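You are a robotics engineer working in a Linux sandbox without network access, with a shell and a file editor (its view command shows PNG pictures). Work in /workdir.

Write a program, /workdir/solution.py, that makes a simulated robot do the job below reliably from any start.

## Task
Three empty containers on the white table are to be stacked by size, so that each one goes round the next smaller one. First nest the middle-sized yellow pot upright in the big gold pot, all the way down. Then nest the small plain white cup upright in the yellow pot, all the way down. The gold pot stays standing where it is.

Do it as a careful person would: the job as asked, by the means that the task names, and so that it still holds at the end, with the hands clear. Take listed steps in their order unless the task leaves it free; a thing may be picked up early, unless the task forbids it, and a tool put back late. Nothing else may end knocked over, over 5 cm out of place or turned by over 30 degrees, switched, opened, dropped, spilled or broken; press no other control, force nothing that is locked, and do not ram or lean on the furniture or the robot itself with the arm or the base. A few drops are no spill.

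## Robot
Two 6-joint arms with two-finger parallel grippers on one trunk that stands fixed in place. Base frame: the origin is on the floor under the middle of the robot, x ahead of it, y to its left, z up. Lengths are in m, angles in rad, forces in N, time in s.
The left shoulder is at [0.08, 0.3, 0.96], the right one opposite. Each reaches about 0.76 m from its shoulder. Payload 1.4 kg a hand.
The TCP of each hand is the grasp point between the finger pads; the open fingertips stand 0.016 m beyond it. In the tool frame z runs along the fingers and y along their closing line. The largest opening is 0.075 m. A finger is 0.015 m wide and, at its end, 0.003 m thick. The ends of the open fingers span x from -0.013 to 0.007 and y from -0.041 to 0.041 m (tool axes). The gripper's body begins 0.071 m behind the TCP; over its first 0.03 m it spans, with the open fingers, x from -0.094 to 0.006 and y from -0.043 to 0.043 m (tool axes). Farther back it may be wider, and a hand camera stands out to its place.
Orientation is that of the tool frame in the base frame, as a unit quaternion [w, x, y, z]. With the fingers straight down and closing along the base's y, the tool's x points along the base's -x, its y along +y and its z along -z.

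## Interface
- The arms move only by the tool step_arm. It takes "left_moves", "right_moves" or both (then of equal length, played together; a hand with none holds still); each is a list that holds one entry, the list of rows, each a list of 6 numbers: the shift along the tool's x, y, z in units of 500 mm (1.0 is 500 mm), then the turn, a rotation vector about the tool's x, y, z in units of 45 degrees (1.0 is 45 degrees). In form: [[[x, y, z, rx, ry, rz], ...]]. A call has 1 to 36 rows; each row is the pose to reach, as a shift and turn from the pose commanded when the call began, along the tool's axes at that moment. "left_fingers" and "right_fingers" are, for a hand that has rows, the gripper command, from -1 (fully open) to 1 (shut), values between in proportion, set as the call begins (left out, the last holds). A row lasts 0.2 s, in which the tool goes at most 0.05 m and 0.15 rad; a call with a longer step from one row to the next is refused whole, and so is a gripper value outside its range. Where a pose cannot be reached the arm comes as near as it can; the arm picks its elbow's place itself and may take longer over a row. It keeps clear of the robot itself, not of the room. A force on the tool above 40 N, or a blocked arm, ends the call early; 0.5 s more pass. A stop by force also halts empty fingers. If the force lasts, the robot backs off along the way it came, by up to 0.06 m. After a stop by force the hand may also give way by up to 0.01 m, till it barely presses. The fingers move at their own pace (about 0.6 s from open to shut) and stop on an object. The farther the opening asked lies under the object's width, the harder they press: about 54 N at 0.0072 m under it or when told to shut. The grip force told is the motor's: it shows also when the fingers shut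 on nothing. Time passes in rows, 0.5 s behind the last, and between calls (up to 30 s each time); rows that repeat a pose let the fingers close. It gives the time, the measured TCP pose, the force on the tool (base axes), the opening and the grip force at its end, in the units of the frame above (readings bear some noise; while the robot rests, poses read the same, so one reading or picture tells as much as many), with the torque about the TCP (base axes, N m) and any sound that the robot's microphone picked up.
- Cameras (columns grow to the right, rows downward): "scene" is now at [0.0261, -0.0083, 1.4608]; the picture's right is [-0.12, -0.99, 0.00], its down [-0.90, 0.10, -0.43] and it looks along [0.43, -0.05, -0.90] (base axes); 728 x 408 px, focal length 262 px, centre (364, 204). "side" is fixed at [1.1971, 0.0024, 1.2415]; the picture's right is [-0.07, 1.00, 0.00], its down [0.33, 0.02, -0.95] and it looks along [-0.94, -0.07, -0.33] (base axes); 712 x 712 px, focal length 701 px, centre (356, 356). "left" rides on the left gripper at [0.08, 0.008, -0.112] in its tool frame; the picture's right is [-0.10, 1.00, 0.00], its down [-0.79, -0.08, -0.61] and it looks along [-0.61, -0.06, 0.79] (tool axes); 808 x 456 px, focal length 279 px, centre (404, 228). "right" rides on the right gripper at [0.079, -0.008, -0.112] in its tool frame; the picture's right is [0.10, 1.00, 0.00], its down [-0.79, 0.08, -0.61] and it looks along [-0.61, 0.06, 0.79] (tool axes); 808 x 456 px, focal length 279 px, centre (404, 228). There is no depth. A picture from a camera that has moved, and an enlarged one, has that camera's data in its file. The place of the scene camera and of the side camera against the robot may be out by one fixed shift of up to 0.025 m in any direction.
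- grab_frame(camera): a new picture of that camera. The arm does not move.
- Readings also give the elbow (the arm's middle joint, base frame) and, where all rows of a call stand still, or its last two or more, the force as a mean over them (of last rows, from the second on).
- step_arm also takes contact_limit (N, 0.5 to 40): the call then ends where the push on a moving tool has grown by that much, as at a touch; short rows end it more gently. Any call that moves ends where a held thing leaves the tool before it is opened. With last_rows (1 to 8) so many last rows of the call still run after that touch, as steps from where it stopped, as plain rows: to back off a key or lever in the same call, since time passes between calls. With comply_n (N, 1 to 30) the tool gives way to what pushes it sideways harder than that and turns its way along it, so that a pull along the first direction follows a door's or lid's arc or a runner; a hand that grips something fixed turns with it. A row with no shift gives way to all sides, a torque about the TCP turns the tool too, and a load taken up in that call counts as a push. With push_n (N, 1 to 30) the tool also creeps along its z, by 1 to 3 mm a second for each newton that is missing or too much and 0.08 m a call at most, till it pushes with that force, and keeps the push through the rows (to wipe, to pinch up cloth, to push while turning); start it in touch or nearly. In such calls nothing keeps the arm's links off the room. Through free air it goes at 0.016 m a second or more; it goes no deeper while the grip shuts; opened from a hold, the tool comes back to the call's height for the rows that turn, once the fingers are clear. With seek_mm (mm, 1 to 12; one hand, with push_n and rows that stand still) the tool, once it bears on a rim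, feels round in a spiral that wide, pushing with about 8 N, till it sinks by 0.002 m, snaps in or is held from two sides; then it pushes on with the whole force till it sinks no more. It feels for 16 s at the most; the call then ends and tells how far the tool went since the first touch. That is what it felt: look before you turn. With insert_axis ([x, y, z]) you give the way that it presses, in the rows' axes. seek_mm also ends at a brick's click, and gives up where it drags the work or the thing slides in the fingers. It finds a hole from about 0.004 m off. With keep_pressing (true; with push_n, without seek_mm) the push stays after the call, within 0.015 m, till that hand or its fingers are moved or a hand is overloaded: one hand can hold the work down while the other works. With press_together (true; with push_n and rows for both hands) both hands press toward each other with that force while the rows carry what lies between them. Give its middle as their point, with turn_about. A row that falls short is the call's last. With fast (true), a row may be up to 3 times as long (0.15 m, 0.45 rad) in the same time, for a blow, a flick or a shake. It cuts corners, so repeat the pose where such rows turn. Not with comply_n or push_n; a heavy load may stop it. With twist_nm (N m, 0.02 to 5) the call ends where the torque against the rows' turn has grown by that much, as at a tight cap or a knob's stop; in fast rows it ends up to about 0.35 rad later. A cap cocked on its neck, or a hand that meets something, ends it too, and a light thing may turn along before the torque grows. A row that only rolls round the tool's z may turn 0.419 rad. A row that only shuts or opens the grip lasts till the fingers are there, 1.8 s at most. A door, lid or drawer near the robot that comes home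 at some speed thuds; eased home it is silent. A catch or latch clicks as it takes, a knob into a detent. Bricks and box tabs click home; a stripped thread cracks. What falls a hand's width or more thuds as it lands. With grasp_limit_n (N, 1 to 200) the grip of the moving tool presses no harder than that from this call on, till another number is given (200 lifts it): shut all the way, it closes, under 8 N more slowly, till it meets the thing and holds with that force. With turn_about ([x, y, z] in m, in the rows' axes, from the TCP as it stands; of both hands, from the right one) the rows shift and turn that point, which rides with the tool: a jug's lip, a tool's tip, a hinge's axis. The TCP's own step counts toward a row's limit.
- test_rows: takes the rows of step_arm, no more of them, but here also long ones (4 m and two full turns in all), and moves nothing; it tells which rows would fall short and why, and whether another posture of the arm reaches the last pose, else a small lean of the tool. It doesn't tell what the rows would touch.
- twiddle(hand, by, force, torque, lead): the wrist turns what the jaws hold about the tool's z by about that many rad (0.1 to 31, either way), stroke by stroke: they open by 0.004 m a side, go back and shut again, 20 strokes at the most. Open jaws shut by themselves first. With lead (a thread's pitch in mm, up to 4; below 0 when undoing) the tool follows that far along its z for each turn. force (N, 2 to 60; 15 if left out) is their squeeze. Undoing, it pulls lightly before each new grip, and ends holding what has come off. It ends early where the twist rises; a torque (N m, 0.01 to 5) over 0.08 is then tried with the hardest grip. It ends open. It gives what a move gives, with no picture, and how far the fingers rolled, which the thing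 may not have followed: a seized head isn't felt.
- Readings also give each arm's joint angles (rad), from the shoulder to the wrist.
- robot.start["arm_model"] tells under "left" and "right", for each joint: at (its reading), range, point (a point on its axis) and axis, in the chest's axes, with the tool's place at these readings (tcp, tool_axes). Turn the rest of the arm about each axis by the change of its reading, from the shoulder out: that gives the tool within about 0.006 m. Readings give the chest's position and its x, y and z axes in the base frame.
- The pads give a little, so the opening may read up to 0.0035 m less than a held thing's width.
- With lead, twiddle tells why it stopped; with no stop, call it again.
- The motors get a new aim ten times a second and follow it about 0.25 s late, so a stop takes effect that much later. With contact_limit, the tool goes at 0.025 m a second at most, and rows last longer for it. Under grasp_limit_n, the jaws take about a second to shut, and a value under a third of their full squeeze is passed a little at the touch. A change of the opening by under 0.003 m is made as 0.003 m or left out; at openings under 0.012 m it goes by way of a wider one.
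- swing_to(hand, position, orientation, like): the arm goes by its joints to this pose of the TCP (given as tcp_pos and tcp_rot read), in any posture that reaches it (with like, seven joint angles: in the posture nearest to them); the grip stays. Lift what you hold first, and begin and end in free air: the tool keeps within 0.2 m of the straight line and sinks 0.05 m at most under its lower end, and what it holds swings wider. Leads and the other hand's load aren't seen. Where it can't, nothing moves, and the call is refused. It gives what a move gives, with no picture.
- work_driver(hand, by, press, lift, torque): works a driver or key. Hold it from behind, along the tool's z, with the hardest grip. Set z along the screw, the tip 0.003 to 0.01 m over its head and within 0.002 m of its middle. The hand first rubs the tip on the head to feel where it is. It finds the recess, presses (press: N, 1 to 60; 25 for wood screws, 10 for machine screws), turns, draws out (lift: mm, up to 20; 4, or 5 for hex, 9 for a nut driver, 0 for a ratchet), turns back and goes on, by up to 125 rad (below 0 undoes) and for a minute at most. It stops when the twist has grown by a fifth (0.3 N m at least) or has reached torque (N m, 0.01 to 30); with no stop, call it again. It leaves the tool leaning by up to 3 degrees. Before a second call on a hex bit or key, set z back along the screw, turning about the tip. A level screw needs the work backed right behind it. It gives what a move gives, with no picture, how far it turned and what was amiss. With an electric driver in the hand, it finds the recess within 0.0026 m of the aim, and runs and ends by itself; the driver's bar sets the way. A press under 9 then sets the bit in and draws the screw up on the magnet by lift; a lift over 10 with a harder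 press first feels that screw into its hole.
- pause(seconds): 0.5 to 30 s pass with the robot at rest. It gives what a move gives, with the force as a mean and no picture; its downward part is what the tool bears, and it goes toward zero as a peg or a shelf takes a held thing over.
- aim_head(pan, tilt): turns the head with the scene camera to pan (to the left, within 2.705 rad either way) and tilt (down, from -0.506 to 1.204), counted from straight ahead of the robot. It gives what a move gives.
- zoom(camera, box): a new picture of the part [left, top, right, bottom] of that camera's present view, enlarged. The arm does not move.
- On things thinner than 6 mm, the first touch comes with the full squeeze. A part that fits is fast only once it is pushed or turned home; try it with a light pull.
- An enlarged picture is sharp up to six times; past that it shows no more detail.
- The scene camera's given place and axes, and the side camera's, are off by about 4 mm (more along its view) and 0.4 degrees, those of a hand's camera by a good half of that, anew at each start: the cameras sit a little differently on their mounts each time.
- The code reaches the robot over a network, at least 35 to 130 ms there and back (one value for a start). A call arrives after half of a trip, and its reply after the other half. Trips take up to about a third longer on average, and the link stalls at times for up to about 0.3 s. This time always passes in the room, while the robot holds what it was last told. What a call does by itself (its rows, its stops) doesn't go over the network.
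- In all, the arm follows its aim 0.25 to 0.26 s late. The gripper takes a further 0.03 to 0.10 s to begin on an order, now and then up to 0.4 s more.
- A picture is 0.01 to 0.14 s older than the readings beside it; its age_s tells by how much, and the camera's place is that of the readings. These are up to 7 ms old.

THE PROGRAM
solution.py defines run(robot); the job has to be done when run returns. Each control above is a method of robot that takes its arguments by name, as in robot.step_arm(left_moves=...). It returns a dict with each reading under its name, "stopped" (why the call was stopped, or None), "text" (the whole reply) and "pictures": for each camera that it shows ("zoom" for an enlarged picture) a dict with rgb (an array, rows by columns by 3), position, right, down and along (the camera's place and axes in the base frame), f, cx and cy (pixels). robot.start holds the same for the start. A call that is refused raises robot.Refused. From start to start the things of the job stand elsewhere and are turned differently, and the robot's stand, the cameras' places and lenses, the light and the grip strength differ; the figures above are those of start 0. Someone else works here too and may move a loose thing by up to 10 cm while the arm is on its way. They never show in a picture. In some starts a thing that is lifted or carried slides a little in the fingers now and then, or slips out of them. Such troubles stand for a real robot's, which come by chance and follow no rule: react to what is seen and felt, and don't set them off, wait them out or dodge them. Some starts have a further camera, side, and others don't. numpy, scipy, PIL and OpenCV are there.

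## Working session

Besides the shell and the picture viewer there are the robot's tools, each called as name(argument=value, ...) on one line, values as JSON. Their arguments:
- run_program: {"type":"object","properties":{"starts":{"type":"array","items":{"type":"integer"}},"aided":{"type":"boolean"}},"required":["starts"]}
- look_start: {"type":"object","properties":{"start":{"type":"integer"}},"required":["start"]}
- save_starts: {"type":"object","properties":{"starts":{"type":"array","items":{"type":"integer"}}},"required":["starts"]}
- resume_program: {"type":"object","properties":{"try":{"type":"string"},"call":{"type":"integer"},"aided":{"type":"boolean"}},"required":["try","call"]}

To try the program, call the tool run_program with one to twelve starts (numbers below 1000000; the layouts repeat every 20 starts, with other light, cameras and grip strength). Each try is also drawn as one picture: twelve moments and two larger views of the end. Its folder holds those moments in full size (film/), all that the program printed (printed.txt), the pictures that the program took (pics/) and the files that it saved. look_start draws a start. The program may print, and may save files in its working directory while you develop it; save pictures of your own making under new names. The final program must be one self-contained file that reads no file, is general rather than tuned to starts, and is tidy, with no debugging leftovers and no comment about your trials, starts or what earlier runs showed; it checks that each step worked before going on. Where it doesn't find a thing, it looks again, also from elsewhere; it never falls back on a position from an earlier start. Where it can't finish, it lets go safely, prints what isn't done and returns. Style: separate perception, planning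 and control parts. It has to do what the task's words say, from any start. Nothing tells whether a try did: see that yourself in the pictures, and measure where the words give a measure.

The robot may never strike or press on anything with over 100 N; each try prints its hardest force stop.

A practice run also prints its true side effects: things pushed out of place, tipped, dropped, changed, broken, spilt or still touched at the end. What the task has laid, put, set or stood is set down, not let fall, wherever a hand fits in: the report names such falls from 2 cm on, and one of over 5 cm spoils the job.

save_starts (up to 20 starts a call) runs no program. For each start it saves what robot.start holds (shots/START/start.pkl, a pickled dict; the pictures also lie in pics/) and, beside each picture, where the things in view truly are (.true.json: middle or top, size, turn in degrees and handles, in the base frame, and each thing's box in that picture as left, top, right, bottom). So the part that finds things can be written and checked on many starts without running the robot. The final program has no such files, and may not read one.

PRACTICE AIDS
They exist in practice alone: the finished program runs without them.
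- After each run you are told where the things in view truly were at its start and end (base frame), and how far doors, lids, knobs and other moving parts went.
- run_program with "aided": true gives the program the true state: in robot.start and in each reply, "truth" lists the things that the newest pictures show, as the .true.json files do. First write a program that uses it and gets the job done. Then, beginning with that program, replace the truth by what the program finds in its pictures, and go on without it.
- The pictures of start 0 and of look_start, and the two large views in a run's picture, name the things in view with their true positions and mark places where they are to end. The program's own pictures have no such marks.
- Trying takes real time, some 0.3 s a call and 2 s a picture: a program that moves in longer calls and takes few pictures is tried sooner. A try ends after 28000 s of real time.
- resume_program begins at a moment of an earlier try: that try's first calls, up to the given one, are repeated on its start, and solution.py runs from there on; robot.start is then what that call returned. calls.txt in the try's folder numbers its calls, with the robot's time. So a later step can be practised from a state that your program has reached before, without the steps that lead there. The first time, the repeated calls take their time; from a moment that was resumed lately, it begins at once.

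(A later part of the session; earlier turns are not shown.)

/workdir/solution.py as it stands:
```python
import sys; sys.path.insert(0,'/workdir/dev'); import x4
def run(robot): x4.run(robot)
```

```bash
cd /workdir; ls; ls dev; wc -l dev/sol.py; cp dev/sol.py solution.py; cat solution.py
```

```text
dev
pics
runs
shots
solution.py
start0
tmp
__pycache__
build.sh
ev.py
h.py
kin.py
lv.py
mont.py
mot.py
old
old2
p0_head.py
p1_per.py
p2_plan.py
p3_ctl.py
p4_job.py
reach.py
shp.py
sol.py
spy.py
stub.py
t1.py
t10.py
t11.py
t12.py
t13.py
t14.py
t15.py
t16.py
t17.py
t18.py
t19.py
t2.py
t20.py
t21.py
t22.py
t23.py
t24.py
t25.py
t3.py
t4.py
t5.py
t6.py
t7.py
t8.py
t9.py
x.py
x1.py
x2.py
x3.py
x4.py
1262 dev/sol.py
"""Nest three containers: the yellow pot in the gold pot, then the white cup in the yellow pot.

A container is held from inside, by spreading the fingers against its rim, so
that no finger has to fit into the narrow gap between two nested walls.  What
one arm cannot carry all the way is first set down where it, or the other arm,
can take it on; a container too far off for spread fingers is fetched there by
its wall.  The head camera finds the containers and guides the nesting, the
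hand camera guides the grasp.

Lengths are in metres and angles in radians.  A container's place is the
middle of its rim.
"""
from copy import copy
from dataclasses import dataclass, replace
from functools import partial
from itertools import product
from operator import attrgetter, itemgetter

import cv2
import numpy as np
from scipy.ndimage import map_coordinates
from scipy.spatial.transform import Rotation

UP = np.array([0.0, 0.0, 1.0])
SIDES = ("left", "right")
OPENING = 0.075
SLIM = 0.012


@dataclass(frozen=True)
class Shape:
    """A container: a cut cone that is open at the top."""

    name: str
    radius: float
    foot_radius: float
    height: float
    wall: float
    floor: float
    saturation: tuple


GOLD = Shape("gold pot", 0.0688, 0.0571, 0.115, 0.0023, 0.005, (0.28, 1.0))
YELLOW = Shape("yellow pot", 0.0441, 0.0407, 0.090, 0.0029, 0.005, (0.45, 1.0))
WHITE = Shape("white cup", 0.0353, 0.0293, 0.080, 0.0021, 0.004, (0.0, 0.25))
OUTER = {YELLOW: GOLD, WHITE: YELLOW}


class Trouble(Exception):
    """A step did not work out; the table has to be looked at again."""


def unit(v):
    return v / np.maximum(np.linalg.norm(v, axis=-1, keepdims=True), 1e-12)


def turn(rotvec):
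    return Rotation.from_rotvec(rotvec).as_matrix()


def turn_of(matrix):
    return Rotation.from_matrix(matrix).as_rotvec()


def angle_between(a, b):
    return float(np.arctan2(np.linalg.norm(np.cross(a, b)), np.dot(a, b)))


def turn_onto(a, b):
    """The smallest rotation that takes direction a to direction b."""
    return turn(unit(np.cross(a, b)) * angle_between(a, b))


def across(axis):
    """Two unit vectors square to the axis and to each other."""
    first = unit(np.cross(axis, np.eye(3)[np.argmin(np.abs(axis))]))
    return np.array([first, np.cross(axis, first)])


def level(v):
    return np.array([v[0], v[1], 0.0])


def apart(a, b):
    """Horizontal distance."""
    return float(np.hypot(a[0] - b[0], a[1] - b[1]))


@dataclass(frozen=True)
class Vessel:
    """A container at a place; its axis points out of the opening."""

    shape: Shape
    rim: np.ndarray
    axis: np.ndarray
    match: float = 0.0

    @property
    def foot(self):
        return self.rim - self.shape.height * self.axis

    @property
    def seat(self):
        """The middle of its floor, inside."""
        return self.foot + self.shape.floor * self.axis

    @property
    def middle(self):
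        return (self.rim + self.foot) / 2

    @property
    def lean(self):
        return angle_between(self.axis, UP)

    def moved(self, shift, rotation=np.eye(3)):
        return replace(self, rim=rotation @ self.rim + shift, axis=rotation @ self.axis)

    def ring(self, middle, radius):
        angles = np.linspace(0.0, 2 * np.pi, 32, endpoint=False)
        circle = np.column_stack([np.cos(angles), np.sin(angles)])
        return middle + radius * circle @ across(self.axis)

    def mouth(self, margin=0.0):
        return self.ring(self.rim, self.shape.radius + margin)

    def hull(self, margin=0.002):
        top = self.ring(self.rim + margin * self.axis, self.shape.radius + margin)
        bottom = self.ring(self.foot - margin * self.axis, self.shape.foot_radius + margin)
        return np.vstack([top, bottom])


def standing(shape, foot):
    return Vessel(shape, foot + shape.height * UP, UP)


# ---------------------------------------------------------------------------
# Perception
# ---------------------------------------------------------------------------

HIDDEN, NEAR, FAR = 0, 1, 2     # how much of a container a pixel can show
FAINT, PLAUSIBLE, SURE, CERTAIN = 0.28, 0.42, 0.55, 0.7     # grades of a match


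class View:
    """A picture with its camera.

    `blinds` are convex bodies that hide all that lies behind them.  `fingers` reach
    into a container from above and so hide only the far side of its rim.
    """

    def __init__(self, picture, blinds=(), fingers=()):
        self.rgb = np.ascontiguousarray(picture["rgb"], dtype=np.uint8)
        self.eye = np.array(picture["position"], float)
        self.basis = unit(np.array([picture[k] for k in ("right", "down", "along")], float))
        self.focal = float(picture["f"])
        self.centre = np.array([picture["cx"], picture["cy"]]) - 0.5
        self.size = np.array(self.rgb.shape[1::-1])
        self.lab = cv2.cvtColor(self.rgb.astype(np.float32) / 255, cv2.COLOR_RGB2Lab)
        self.lab[..., 1:] *= 0.5
        self.hsv = cv2.cvtColor(cv2.blur(self.rgb.astype(np.float32) / 255, (3, 3)),
                                cv2.COLOR_RGB2HSV)
        self.clear = np.pad(np.full(self.size[::-1] - 4, FAR, np.uint8), 2)
        for corners in fingers:
            self.clear[self.cover(corners) & (self.clear == FAR)] = NEAR
        for corners in blinds:
            self.clear[self.cover(corners)] = HIDDEN
        self.fields = {}

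    def depth(self, points):
        return (points - self.eye) @ self.basis[2]

    def project(self, points):
        local = (points - self.eye) @ self.basis.T
        return self.centre + self.focal * local[..., :2] / np.maximum(local[..., 2:], 1e-3)

    def cover(self, corners):
        """The pixels that a convex body covers."""
        mask = np.zeros_like(self.clear)
        corners = corners[self.depth(corners) > 0.01]
        if len(corners) > 2:
            pixels = np.clip(self.project(corners), -2e4, 2e4).astype(np.int32)
            cv2.fillConvexPoly(mask, cv2.convexHull(pixels), 1)
        return mask > 0

    def without(self, corners):
        """This view, less what a convex body hides."""
        view = copy(self)
        view.clear = self.clear * ~self.cover(corners)
        return view

    def past(self, vessel):
        """This view, less what the vessel's near wall hides of things within it."""
        view = copy(self)
        wall = self.cover(vessel.hull()) > self.cover(vessel.mouth(-2 * vessel.shape.wall))
        view.clear = self.clear * ~wall
        return view

    def sample(self, image, pixels):
        index = np.clip(np.rint(pixels), 0, self.size - 1).astype(int)
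        return image[index[..., 1], index[..., 0]]

    def radius_of(self, vessel):
        """The radius of the vessel's rim, in pixels."""
        return self.focal * vessel.shape.radius / max(self.depth(vessel.rim), 0.05)

    def edges(self, blur):
        """Smoothed colours, their noise, and edge directions as doubled-angle vectors."""
        blur = round(float(blur), 1)
        if blur not in self.fields:
            smooth = cv2.GaussianBlur(self.lab, (0, 0), blur)
            gx = cv2.Sobel(smooth, cv2.CV_32F, 1, 0, scale=1 / 8)
            gy = cv2.Sobel(smooth, cv2.CV_32F, 0, 1, scale=1 / 8)
            xx, yy, xy = (gx * gx).sum(2), (gy * gy).sum(2), (gx * gy).sum(2)
            noise = max(2.0 * np.sqrt(np.percentile((xx + yy)[::3, ::3], 25)), 0.5 / blur)
            field = np.dstack([yy - xx, -2 * xy]) / (xx + yy + noise ** 2)[..., None]
            self.fields[blur] = smooth, noise, field
        return self.fields[blur]

    def tinted(self, shape, pixels):
        """Whether these pixels have the container's colour."""
        hue, saturation, value = np.moveaxis(self.sample(self.hsv, pixels), -1, 0)
        low, high = shape.saturation
        if low == 0:
            return (saturation <= high) & (value > 0.3)
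        return (saturation >= low) & (hue > 24) & (hue < 68) & (value > 0.1)


class Outline:
    """The edges that a container shows to a camera, as sampled curves."""

    def __init__(self, shape, count):
        self.shape = shape
        t = (np.arange(count) + 0.5) / count
        along = (np.arange(count // 2) + 0.5) / (count // 2)
        far, near = (1 - 2 * t, 2 * np.pi * t), (2 * t - 1, 0.0)
        inner = shape.radius - shape.wall
        taper = shape.radius + (shape.foot_radius - shape.radius) * along
        # A sample's angle is (factor * silhouette angle + offset).  The weights hold
        # for a camera above the rim, beside the wall and below the foot.
        curves = [
            (*far, shape.radius, 0.0, FAR, (1.0, 0.0, 0.0)),
            (*near, inner, 0.0, NEAR, (1.0, 0.0, 0.0)),
            (*far, inner, 0.0, FAR, (0.25, 0.0, 0.0)),
            (*near, shape.radius, 0.0, NEAR, (0.25, 1.0, 1.0)),
            (*near, shape.foot_radius, shape.height, NEAR, (0.6, 0.6, 0.6)),
            (*far, shape.foot_radius, shape.height, FAR, (0.0, 0.0, 1.0)),
            (1.0, 0.0, taper, shape.height * along, NEAR, (1.3, 1.3, 1.3)),
            (-1.0, 0.0, taper, shape.height * along, NEAR, (1.3, 1.3, 1.3)),
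        ]
        columns = [np.broadcast_arrays(*curve[:5], *curve[5]) for curve in curves]
        table = np.concatenate(columns, axis=1)
        self.factor, self.offset, self.radius, self.drop, self.side = table[:5]
        self.weights = table[5:]
        self.straight = np.arange(table.shape[1]) >= table.shape[1] - 2 * len(along)

    def _frames(self, eye, rims, axes):
        shape = self.shape
        rise = ((eye - rims) * axes).sum(1)
        radial = eye - rims - rise[:, None] * axes
        widening = (shape.radius - shape.foot_radius) / shape.height
        cosine = (shape.radius + widening * rise) / np.maximum(np.linalg.norm(radial, axis=1), 1e-6)
        facing = unit(radial)
        silhouette = np.arccos(np.clip(cosine, -0.99, 0.99))
        return rise, facing[:, None], np.cross(axes, facing)[:, None], silhouette[:, None]

    def draw(self, view, rims, axes):
        """Pixels, unit tangents and weights of the samples, for many poses at once."""
        shape = self.shape
        rise, facing, beside, silhouette = self._frames(view.eye, rims, axes)
        angle = (self.factor * silhouette + self.offset)[..., None]
        cos, sin = np.cos(angle), np.sin(angle)
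        outward = cos * facing + sin * beside
        points = rims[:, None] + self.radius[:, None] * outward - self.drop[:, None] * axes[:, None]
        slant = axes[:, None] + outward * (shape.radius - shape.foot_radius) / shape.height
        tangents = np.where(self.straight[:, None], slant, cos * beside - sin * facing)
        pixels = view.project(points)
        tangents = unit(view.project(points + 1e-4 * tangents) - pixels)
        return pixels, tangents, self.weights[(rise < 0).astype(int) + (rise < -shape.height)]

    def wall_pixels(self, view, rims, axes):
        """Pixels spread over the outer wall that faces the camera, and over the opening."""
        shape = self.shape
        _, facing, beside, silhouette = self._frames(view.eye, rims, axes)
        share, drop = np.array(list(product(np.linspace(-0.6, 0.6, 5), (0.2, 0.5, 0.8)))).T
        angle = (share * silhouette)[..., None]
        radius = shape.radius + (shape.foot_radius - shape.radius) * drop
        wall = (radius[:, None] * (np.cos(angle) * facing + np.sin(angle) * beside)
                - shape.height * drop[:, None] * axes[:, None])
        a, b = shape.radius * np.array(list(product((-0.5, 0.0, 0.5), repeat=2))).T[..., None]
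        return view.project(rims[:, None] + np.hstack([wall, a * facing + b * beside]))


def agreement(view, outline, rims, axes, blur, visible=0.5):
    """How well each pose's outline and colour agree with the picture, up to 1.

    A pose that shows less than the `visible` share of its outline is marked down.
    """
    pixels, tangents, weights = outline.draw(view, rims, axes)
    seen = weights * (view.sample(view.clear, pixels) >= outline.side)
    field = view.sample(view.edges(blur)[2], pixels)
    tx, ty = tangents[..., 0], tangents[..., 1]
    aligned = field[..., 0] * (tx * tx - ty * ty) + field[..., 1] * 2 * tx * ty
    edges = (seen * aligned).sum(1) / np.maximum(seen.sum(1), visible * weights.sum(1))
    wall = outline.wall_pixels(view, rims, axes)
    bare = view.sample(view.clear, wall) == FAR
    tint = ((view.tinted(outline.shape, wall) * bare).sum(1) + 2) / (bare.sum(1) + 2)
    return edges * np.clip(tint / 0.7, 0.0, 1.0)


def nearest_edges(view, pixels, tangents, sides, window, blur):
    """Signed distance to the best edge across each outline sample, and trust in it."""
    smooth, noise, _ = view.edges(blur)
    normals = tangents[:, ::-1] * [-1, 1]
    steps = np.linspace(-1.0, 1.0, 25) * (window + blur)
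    spots = (pixels[:, None, None] + normals[:, None, None] * steps[:, None, None]
             + tangents[:, None, None] * np.array([-1.5, 0.0, 1.5])[:, None] * blur)
    profile = np.stack([map_coordinates(smooth[..., k], [spots[..., 1], spots[..., 0]], order=1,
                                        mode="nearest").mean(2) for k in range(3)], -1)
    pitch = steps[1] - steps[0]
    slope = np.linalg.norm(np.gradient(profile, pitch, axis=1), axis=2)
    before, middle, after = slope[:, :-2], slope[:, 1:-1], slope[:, 2:]
    strength = middle ** 2 / (middle ** 2 + noise ** 2)
    shown = view.sample(view.clear, spots[:, 1:-1, 1]) >= sides[:, None]
    peaks = (middle >= before) & (middle > after) & shown
    appeal = peaks * np.sqrt(middle) * strength * np.exp(-(steps[1:-1] / window) ** 2)
    best = np.arange(len(pixels)), appeal.argmax(1)
    bend = np.minimum(before[best] - 2 * middle[best] + after[best], -1e-9)
    fraction = np.clip((before - after)[best] / (2 * bend), -0.5, 0.5)
    return normals, steps[1:-1][best[1]] + pitch * fraction, peaks[best] * strength[best]


@dataclass(frozen=True)
class Doubt:
    """How far a guess may be off: sideways, in height, and in the direction of its axis."""

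    sideways: float
    height: float
    lean: float

    @property
    def scales(self):
        return np.array([self.sideways, self.sideways, self.height, self.lean, self.lean])


def varied(guess, changes):
    """Rims and axes of the guess under rows of changes (shift x, y, z; two leans)."""
    return guess.rim + changes[:, :3], unit(guess.axis + changes[:, 3:] @ across(guess.axis))


def refine(view, guess, doubt, change):
    """Pull the outline onto the picture's edges; returns the change from the guess."""
    outline = Outline(guess.shape, 32)
    probes = np.vstack([np.zeros(5), np.diag([1e-4] * 3 + [1e-3] * 2)])
< truncated lines 413-987 >
...RICTION, self.lead, lag)
            self.aim = measured + self.lead
        if stopped:
            raise Trouble(stopped)

    def is_at(self, pose, tolerance):
        error = self.pose[0] - pose[0]
        return np.hypot(*error[:2]) < 1.5 * tolerance and abs(error[2]) < tolerance

    def settle(self, way, speed, tolerance, gap=None):
        """Go, then make up for what is still missing."""
        self.go(way, speed, gap)
        for _ in range(4):
            if self.is_at(way[-1], tolerance):
                break
            self.go(way[-1:], CREEP)

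    def fingers(self, gap):
        """Move the fingers; they close on a wall only gently."""
        if gap > 0.0:
            self.play([self.aim] * 4, gap, grasp_limit_n=NO_LIMIT)
        else:
            self.play([self.aim] * 7, gap, grasp_limit_n=PINCH_FORCE)


class Rig:
    """The robot with its newest readings and pictures."""

    def __init__(self, robot):
        self.robot, self.readings = robot, robot.start
        self.arms = [Arm(self, side) for side in SIDES]
        self.overviews = {}

    def call(self, control, **arguments):
        try:
            return getattr(self.robot, control)(**arguments)
        except self.robot.Refused as refusal:
            raise Trouble(f"{control} was refused: {refusal}") from refusal

    def act(self, control, **arguments):
        self.readings = self.call(control, **arguments)
        return self.readings["stopped"]

    def view_of(self, camera, picture):
        if camera in SIDES:
            arm = self.arms[SIDES.index(camera)]
            *fingers, rail = arm.parts()
            return View(arm.corrected(picture), [rail], fingers)
        return View(picture, [part for arm in self.arms for part in arm.bulk()])

    def view(self, camera):
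        picture = self.call("grab_frame", camera=camera)["pictures"][camera]
        self.overviews[camera] = self.view_of(camera, picture)
        return self.overviews[camera]

    def close_up(self, camera, point, span=0.24):
        """An enlarged view round a point; the camera must stand as for its last full view."""
        overview = self.overviews[camera]
        share = span * overview.focal / max(overview.depth(point), 0.05) / overview.size[1]
        half = overview.size * np.clip(share, 1 / 6, 1.0) / 2
        middle = np.clip(overview.project(point), half, overview.size - half)
        frame = [int(x) for x in np.r_[middle - half, middle + half]]
        return self.view_of(camera, self.call("zoom", camera=camera, box=frame)["pictures"]["zoom"])


# ---------------------------------------------------------------------------
# The job
# ---------------------------------------------------------------------------

HEAD = "scene"
# Pan and tilt of the head, and the bearings of the two arms that clear its view.
LOOKOUTS = [((0.25, 1.0), (0.4, -0.1)), ((-0.2, 0.9), (0.9, -0.5)), ((0.6, 0.9), (-0.1, 0.2))]
MOST_ROUNDS, MOST_SETBACKS = 20, 5


class Job:
    """Rounds of looking at the table and making one carry, until all is nested."""

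    def __init__(self, robot):
        self.rig = Rig(robot)
        self.scene = Scene({}, [])
        self.setbacks = 0

    # -- Looking

    def park(self, arm, bearing, tilt=0.7):
        """Take the hand up and back, with what it still holds."""
        if not arm.holding:
            arm.load = None
        position, rotation = arm.pose
        home = level(arm.chain.base) + 0.26 * direction(bearing) + 1.05 * UP
        # An empty hand rises as if it held the cup, which clears the fingers of every rim.
        grip = arm.load or Grip(WHITE, np.zeros(3), rotation.T @ UP)
        foot = grip.moved(position, rotation).foot
        height = self.scene.clear_height - (0.0 if arm.load else 0.03)
        lifted = level(foot) + max(foot[2], height) * UP
        if lifted[2] > foot[2] + 0.01:
            arm.go(straight_way(arm, grip, foot, lifted, arm.heading, arm.heading), GENTLE)
        if arm.load:
            end = home + 0.06 * direction(bearing) - 0.09 * UP
            arm.go(straight_way(arm, grip, lifted, end, arm.heading, bearing), GENTLE)
        elif (np.linalg.norm(position - home) > 0.03
              or angle_between(rotation[:, 2], attitude(bearing, tilt)[:, 2]) > 0.15):
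            arm.go([(home, attitude(bearing, tilt))], gap=SLIM)

    def take_lookout(self, lookout):
        (pan, tilt), bearings = lookout
        for arm, bearing in zip(self.rig.arms, bearings):
            self.park(arm, bearing)
        self.rig.act("aim_head", pan=pan, tilt=tilt)

    def cameras(self, found):
        """Bring the head, then each free hand, to bear on the table; yields the camera."""
        for lookout in LOOKOUTS:
            self.take_lookout(lookout)
            yield HEAD
        self.take_lookout(LOOKOUTS[0])
        for arm, bearing in product(self.rig.arms, (0.4, -0.4)):
            if not arm.load:
                self.park(arm, bearing, tilt=0.15)
                for known in found.values():
                    seen = locate(self.rig.view(arm.side), known, Doubt(0.03, 0.02, 0.06))
                    if seen.match >= CERTAIN:
                        arm.calibrate(seen, known)
                yield arm.side

    def search(self, camera, wanted, found):
        """Add to `found` what this camera shows better."""
        overview, close_up = self.rig.view(camera), partial(self.rig.close_up, camera)
        doubt = Doubt(0.02, 0.02, 0.02 if camera == HEAD else 0.06)
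        for shape in wanted:
            if shape != GOLD and shape in found and found[shape].match >= SURE:
                continue
            seen, view = find_standing(overview, close_up, shape, Scene(found, []).table, doubt)
            if seen is None:
                continue
            for vessel in [seen] + (contents(view, seen) if shape == GOLD else []):
                match = found[vessel.shape].match if vessel.shape in found else 0.0
                if vessel.shape in wanted and match < min(vessel.match, SURE):
                    found[vessel.shape] = vessel

    def survey(self):
        """Find all containers that are not in a hand."""
        held = [arm.load.shape for arm in self.rig.arms if arm.holding]
        wanted = [shape for shape in (GOLD, YELLOW, WHITE) if shape not in held]
        found, looks = {}, 0
        for looks, camera in enumerate(self.cameras(found), 1):
            self.search(camera, wanted, found)
            if all(shape in found and found[shape].match >= SURE for shape in wanted):
                break
        if looks > 1:
            self.take_lookout(LOOKOUTS[0])
            self.rig.view(HEAD)
        if GOLD in found:
            self.scene = replace(self.scene, vessels=found)
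        missing = [shape.name for shape in wanted if shape not in found]
        if missing:
            raise Trouble("cannot find the " + " or the ".join(missing))
        if not self.scene.originals:
            self.scene = replace(self.scene, originals=list(found.values()))

    def sight(self, arm, vessel, doubt, tolerance):
        """See with the hand camera that the container is in its place, and where the hand is."""
        seen = locate(self.rig.view(arm.side), vessel, doubt)
        if seen.match < PLAUSIBLE or apart(seen.rim, vessel.rim) > tolerance:
            raise Trouble(f"the {vessel.shape.name} is not where it was")
        arm.calibrate(seen, vessel)

    def check_load(self, arm):
        """Make sure that the container is held, and see how."""
        if not arm.holding:
            raise Trouble(f"the {arm.load.shape.name} is not in the hand")
        seen = find_load(self.rig.view(arm.side), arm.held)
        if seen:
            arm.grasped(seen)

    def watch_load(self, arm):
        """See with the head where the held container is."""
        held = arm.held
        seen = locate(self.rig.close_up(HEAD, held.middle), held, Doubt(0.012, 0.008, 0.04), 0.35)
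        if seen.match >= SURE:
            arm.calibrate(held, seen)

    def watch_nesting(self, arm, doubt):
        """See where the held container is against the gold pot, with the head or else the hand."""
        held, gold = arm.held, self.scene.vessels[GOLD]
        view = self.rig.close_up(HEAD, (held.middle + gold.rim) / 2, 0.27)
        pot = locate(view.without(held.hull(0.01)), gold, Doubt(0.003, 0.003, 0.01), 0.3)
        if pot.match >= PLAUSIBLE and apart(pot.rim, gold.rim) < 0.012:
            for outer in self.scene.others():
                if apart(outer.rim, gold.rim) < GOLD.radius:
                    view = view.past(outer)
            seen = locate(view, held, doubt, 0.3)
            if seen.match >= SURE:
                arm.calibrate(held, seen.moved(gold.rim - pot.rim))
                return
        pot = locate(self.rig.view(arm.side).without(held.hull(0.004)), gold, doubt, 0.2)
        if pot.match < FAINT or apart(pot.rim, gold.rim) > 0.04:
            raise Trouble("the gold pot is not where it was")
        arm.calibrate(pot, gold)

    # -- Handling

    def plan(self, ways, origin, direct=True):
        leg = plan_leg(ways, self.rig.arms, self.scene, origin, direct)
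        if leg is None:
            raise Trouble(f"there is no way to bring the {ways[0][2].shape.name} to its place")
        return leg

    def fetch(self, vessel):
        """Take the container and lift it off the table; returns the arm."""
        shape, foot = vessel.shape, vessel.foot
        leg = self.plan(ways_to_hold(self.rig.arms, shape), foot)
        arm, high = leg.arm, self.scene.clear_height + 0.03 - vessel.rim[2]

        def over(height, back=0.0):
            place = foot + height * UP - back * direction(leg.from_heading)
            return reachable_pose(arm, leg.grip, place, leg.from_heading)

        arm.go([over(high + 0.02, back=0.05)], gap=SLIM)
        # A large offset counts as the arm's own only after a second look at the table.
        self.sight(arm, vessel, Doubt(0.02, 0.012, 0.06), 0.06 if self.setbacks else 0.025)
        leg = self.plan(ways_to_hold([arm], shape), foot)
        arm.settle([over(high), over(0.035)], GENTLE, 0.007, gap=leg.grip.loose_gap)
        self.sight(arm, vessel, Doubt(0.008, 0.006, 0.04), 0.024)
        for _ in range(2):
            arm.settle([over(0.0)], CREEP, 0.003)
            self.sight(arm, vessel, Doubt(0.004, 0.004, 0.025), 0.012)
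            if arm.is_at(over(0.0), 0.0045):
                break
        arm.load = leg.grip
        arm.fingers(leg.grip.tight_gap)
        if not arm.holding:
            raise Trouble(f"the fingers missed the {shape.name}")
        self.scene = self.scene.without(shape)
        arm.settle([over(LIFT)], CREEP, 0.007)
        self.check_load(arm)
        return arm

    def carry(self, leg):
        """Bring the held container over its goal."""
        arm, foot = leg.arm, leg.arm.held.foot
        lifted, above = (level(place) + leg.height * UP for place in (foot, leg.foot))
        line = partial(straight_way, arm, arm.load)
        way = (line(foot, lifted, arm.heading, arm.heading)
               + line(lifted, above, arm.heading, leg.to_heading))
        if not leg.nests:
            way += line(above, leg.foot + LIFT * UP, leg.to_heading, leg.to_heading)
        arm.go(way, GENTLE)
        self.check_load(arm)

    def lower(self, leg):
        """Lower the held container until it stands, lining it up with its nest on the way."""
        arm, shape = leg.arm, leg.grip.shape

        def over(height):
            return reachable_pose(arm, arm.load, level(leg.foot) + height * UP, leg.to_heading)

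        if leg.nests:
            self.watch_nesting(arm, Doubt(0.012, 0.008, 0.04))
            rim = self.scene.vessels[OUTER[shape]].rim[2]
            for height in (rim + 0.012, rim - 0.02):
                for _ in range(3):
                    arm.go([over(height)], CREEP)
                    self.watch_nesting(arm, Doubt(0.004, 0.004, 0.02))
                    if apart(arm.held.foot, leg.foot) < 0.005:
                        break
                if apart(arm.held.foot, leg.foot) > 0.011:
                    raise Trouble(f"the {shape.name} does not line up with its nest")
        else:
            self.watch_load(arm)
        arm.go([over(leg.foot[2] + 0.02), over(leg.foot[2] - 0.004)], CREEP, touching=True)
        if arm.held.foot[2] > leg.foot[2] + 0.018:
            raise Trouble(f"the {shape.name} does not go all the way down")

    def let_go(self, leg):
        """Loosen the fingers, rocking the hand a little if they are caught."""
        arm, grip = leg.arm, leg.arm.load
        rocking = [tool_pose(grip, leg.foot, leg.to_heading, 2 * SEAT_LEAN),
                   reachable_pose(arm, grip, leg.foot, leg.to_heading)]
        for _ in range(10):
            arm.fingers(grip.loose_gap)
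            if abs(arm.gap - grip.loose_gap) < 0.005:
                arm.load = None
                return
            arm.go(rocking, CREEP, touching=True)
        arm.fingers(grip.tight_gap)
        raise Trouble(f"the fingers do not come free of the {grip.shape.name}")

    def deliver(self, leg):
        self.carry(leg)
        self.lower(leg)
        self.let_go(leg)

    def advance(self, shape):
        """Make one carry; what is held out of turn, or has failed twice, is set down first."""
        arm = next((arm for arm in self.rig.arms if arm.load), None)
        direct = arm is None or (arm.load.shape == shape and self.setbacks < 2)
        arm = arm or self.fetch(self.scene.vessels[shape])
        self.deliver(self.plan([(0.0, arm, arm.load)], arm.held.foot, direct))

    def withdraw(self):
        """Set down whatever is still held and take the hands away."""
        for arm, bearing in zip(self.rig.arms, LOOKOUTS[0][1]):
            try:
                leg = arm.holding and plan_set_down(arm, self.scene)
                if leg:
                    self.deliver(leg)
                self.park(arm, bearing)
            except Trouble as trouble:
                print(f"The {arm.side} hand could not withdraw: {trouble}.")
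            if arm.holding:
                print(f"The {arm.side} hand could not set the {arm.load.shape.name} down.")

    def run(self):
        for _ in range(MOST_ROUNDS):
            try:
                self.survey()
                if not self.scene.undone():
                    print("Done: the white cup stands in the yellow pot, and that in the gold pot.")
                    return
                self.advance(self.scene.undone()[0])
                self.setbacks = 0
            except Trouble as trouble:
                print(f"Setback: {trouble}.")
                self.setbacks += 1
                if self.setbacks == MOST_SETBACKS:
                    break
        self.withdraw()
        for shape in self.scene.undone():
            print(f"Not done: the {shape.name} was not seen to stand in the {OUTER[shape].name}.")


def run(robot):
    Job(robot).run()
```

run_program(starts=[100,101,102,103,104,105,106,107,108,109,110,111], aided=false)

```text
start 100: the program ran to its end; ended at 172 s after 87 calls; force stops 0; side effects: none; picture: runs/021_start100/film.png
truly, at the start (base frame, m): marker pot middle [0.593, 0.047, 0.805], turned 175.0 degrees; pencil pot middle [0.527, -0.248, 0.818], turned 108.0 degrees; mixing cup middle [0.424, 0.256, 0.8], turned 57.0 degrees
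truly, at the end (base frame, m): marker pot middle [0.525, -0.248, 0.81], turned 160.0 degrees; pencil pot middle [0.527, -0.248, 0.818], turned 108.0 degrees; mixing cup middle [0.522, -0.246, 0.81], turned 1.0 degrees
Setback: the white cup is not where it was.
Done: the white cup stands in the yellow pot, and that in the gold pot.

start 101: the program ran to its end; ended at 155 s after 77 calls; force stops 0; side effects: none; picture: runs/021_start101/film.png
truly, at the start (base frame, m): marker pot middle [0.577, 0.032, 0.805], turned 89.0 degrees; pencil pot middle [0.669, -0.169, 0.818], turned -37.0 degrees; mixing cup middle [0.644, 0.164, 0.8], turned 76.0 degrees
truly, at the end (base frame, m): marker pot middle [0.666, -0.169, 0.81], turned 71.0 degrees; pencil pot middle [0.669, -0.169, 0.818], turned -37.0 degrees; mixing cup middle [0.665, -0.167, 0.81], turned 45.0 degrees
Done: the white cup stands in the yellow pot, and that in the gold pot.

start 102: the program ran to its end; ended at 135 s after 76 calls; force stops 0; side effects: none; picture: runs/021_start102/film.png
truly, at the start (base frame, m): marker pot middle [0.517, 0.228, 0.805], turned 168.0 degrees; pencil pot middle [0.612, 0.048, 0.818], turned 164.0 degrees; mixing cup middle [0.428, 0.464, 0.8], turned 119.0 degrees; desk mat middle [0.73, 0.54, 0.761], turned -90.0 degrees
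truly, at the end (base frame, m): marker pot middle [0.617, 0.048, 0.81], turned 153.0 degrees; pencil pot middle [0.612, 0.048, 0.818], turned 164.0 degrees; mixing cup middle [0.617, 0.047, 0.81], turned 76.0 degrees
Setback: the white cup is not where it was.
Setback: the white cup is not where it was.
Done: the white cup stands in the yellow pot, and that in the gold pot.

start 103: the program ran to its end; ended at 183 s after 93 calls; force stops 0; side effects: none; picture: runs/021_start103/film.png
truly, at the start (base frame, m): marker pot middle [0.532, 0.122, 0.805], turned -113.0 degrees; pencil pot middle [0.596, -0.112, 0.818], turned -101.0 degrees; mixing cup middle [0.562, 0.39, 0.8], turned 36.0 degrees
truly, at the end (base frame, m): marker pot middle [0.599, -0.112, 0.81], turned -132.0 degrees; pencil pot middle [0.596, -0.112, 0.818], turned -101.0 degrees; mixing cup middle [0.598, -0.11, 0.81], turned -23.0 degrees
Setback: the yellow pot is not where it was.
Done: the white cup stands in the yellow pot, and that in the gold pot.

start 104: the program ran to its end; ended at 108 s after 56 calls; force stops 0; side effects: none; picture: runs/021_start104/film.png
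truly, at the start (base frame, m): marker pot middle [0.429, 0.476, 0.805], turned 38.0 degrees; pencil pot middle [0.465, 0.244, 0.818], turned -59.0 degrees; mixing cup middle [0.231, 0.489, 0.8], turned 23.0 degrees; desk mat middle [0.24, 0.933, 0.761], turned -45.0 degrees
truly, at the end (base frame, m): marker pot middle [0.467, 0.245, 0.81], turned 5.0 degrees; pencil pot middle [0.465, 0.244, 0.818], turned -59.0 degrees; mixing cup middle [0.464, 0.246, 0.81], turned -65.0 degrees
Done: the white cup stands in the yellow pot, and that in the gold pot.

start 105: the program ran to its end; ended at 170 s after 85 calls; force stops 0; side effects: none; picture: runs/021_start105/film.png
truly, at the start (base frame, m): marker pot middle [0.498, 0.128, 0.805], turned 28.0 degrees; pencil pot middle [0.527, -0.152, 0.818], turned -158.0 degrees; mixing cup middle [0.429, 0.327, 0.8], turned -120.0 degrees
truly, at the end (base frame, m): marker pot middle [0.53, -0.153, 0.81], turned 7.0 degrees; pencil pot middle [0.527, -0.152, 0.818], turned -158.0 degrees; mixing cup middle [0.532, -0.153, 0.81], turned -175.0 degrees
Setback: the white cup is not where it was.
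Done: the white cup stands in the yellow pot, and that in the gold pot.

start 106: the program ran to its end; ended at 219 s after 109 calls; force stops 0; side effects: none; picture: runs/021_start106/film.png
truly, at the start (base frame, m): marker pot middle [0.687, -0.059, 0.805], turned -166.0 degrees; pencil pot middle [0.518, -0.161, 0.818], turned -40.0 degrees; mixing cup middle [0.54, 0.271, 0.8], turned 3.0 degrees
truly, at the end (base frame, m): marker pot middle [0.52, -0.163, 0.81], turned -166.0 degrees; pencil pot middle [0.518, -0.161, 0.818], turned -40.0 degrees; mixing cup middle [0.516, -0.164, 0.81], turned -41.0 degrees
Setback: the white cup is not where it was.
Done: the white cup stands in the yellow pot, and that in the gold pot.

start 107: the program ran to its end; ended at 134 s after 68 calls; force stops 0; side effects: none; picture: runs/021_start107/film.png
truly, at the start (base frame, m): marker pot middle [0.633, 0.183, 0.805], turned -91.0 degrees; pencil pot middle [0.557, -0.018, 0.818], turned 100.0 degrees; mixing cup middle [0.544, 0.473, 0.8], turned 46.0 degrees
truly, at the end (base frame, m): marker pot middle [0.557, -0.017, 0.81], turned -110.0 degrees; pencil pot middle [0.557, -0.018, 0.818], turned 100.0 degrees; mixing cup middle [0.559, -0.018, 0.81], turned 2.0 degrees
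Setback: the white cup is not where it was.
Done: the white cup stands in the yellow pot, and that in the gold pot.

start 108: the program ran to its end; ended at 153 s after 78 calls; force stops 0; side effects: none; picture: runs/021_start108/film.png
truly, at the start (base frame, m): marker pot middle [0.477, 0.017, 0.805], turned 90.0 degrees; pencil pot middle [0.52, -0.176, 0.818], turned -126.0 degrees; mixing cup middle [0.681, 0.103, 0.8], turned -159.0 degrees
truly, at the end (base frame, m): marker pot middle [0.522, -0.178, 0.81], turned 63.0 degrees; pencil pot middle [0.52, -0.176, 0.818], turned -126.0 degrees; mixing cup middle [0.523, -0.178, 0.81], turned 151.0 degrees
Done: the white cup stands in the yellow pot, and that in the gold pot.

start 109: the program ran to its end; ended at 219 s after 106 calls; force stops 0; side effects: none; picture: runs/021_start109/film.png
truly, at the start (base frame, m): marker pot middle [0.527, 0.185, 0.805], turned -70.0 degrees; pencil pot middle [0.604, -0.094, 0.818], turned 117.0 degrees; mixing cup middle [0.433, 0.316, 0.8], turned -178.0 degrees
truly, at the end (base frame, m): marker pot middle [0.608, -0.094, 0.81], turned -98.0 degrees; pencil pot middle [0.604, -0.094, 0.818], turned 117.0 degrees; mixing cup middle [0.606, -0.094, 0.81], turned 138.0 degrees
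Done: the white cup stands in the yellow pot, and that in the gold pot.

start 110: the program ran to its end; ended at 154 s after 79 calls; force stops 0; side effects: none; picture: runs/021_start110/film.png
truly, at the start (base frame, m): marker pot middle [0.53, 0.074, 0.805], turned -155.0 degrees; pencil pot middle [0.516, -0.115, 0.818], turned -47.0 degrees; mixing cup middle [0.484, 0.211, 0.8], turned 40.0 degrees
truly, at the end (base frame, m): marker pot middle [0.52, -0.115, 0.81], turned -171.0 degrees; pencil pot middle [0.516, -0.115, 0.818], turned -47.0 degrees; mixing cup middle [0.519, -0.117, 0.81], turned 7.0 degrees
Done: the white cup stands in the yellow pot, and that in the gold pot.

start 111: the program ran to its end; ended at 153 s after 78 calls; force stops 0; side effects: none; picture: runs/021_start111/film.png
truly, at the start (base frame, m): marker pot middle [0.503, 0.096, 0.805], turned 124.0 degrees; pencil pot middle [0.526, -0.167, 0.818], turned -11.0 degrees; mixing cup middle [0.581, 0.32, 0.8], turned 21.0 degrees
truly, at the end (base frame, m): marker pot middle [0.527, -0.169, 0.81], turned 98.0 degrees; pencil pot middle [0.526, -0.167, 0.818], turned -11.0 degrees; mixing cup middle [0.525, -0.168, 0.81], turned -33.0 degrees
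Done: the white cup stands in the yellow pot, and that in the gold pot.
```

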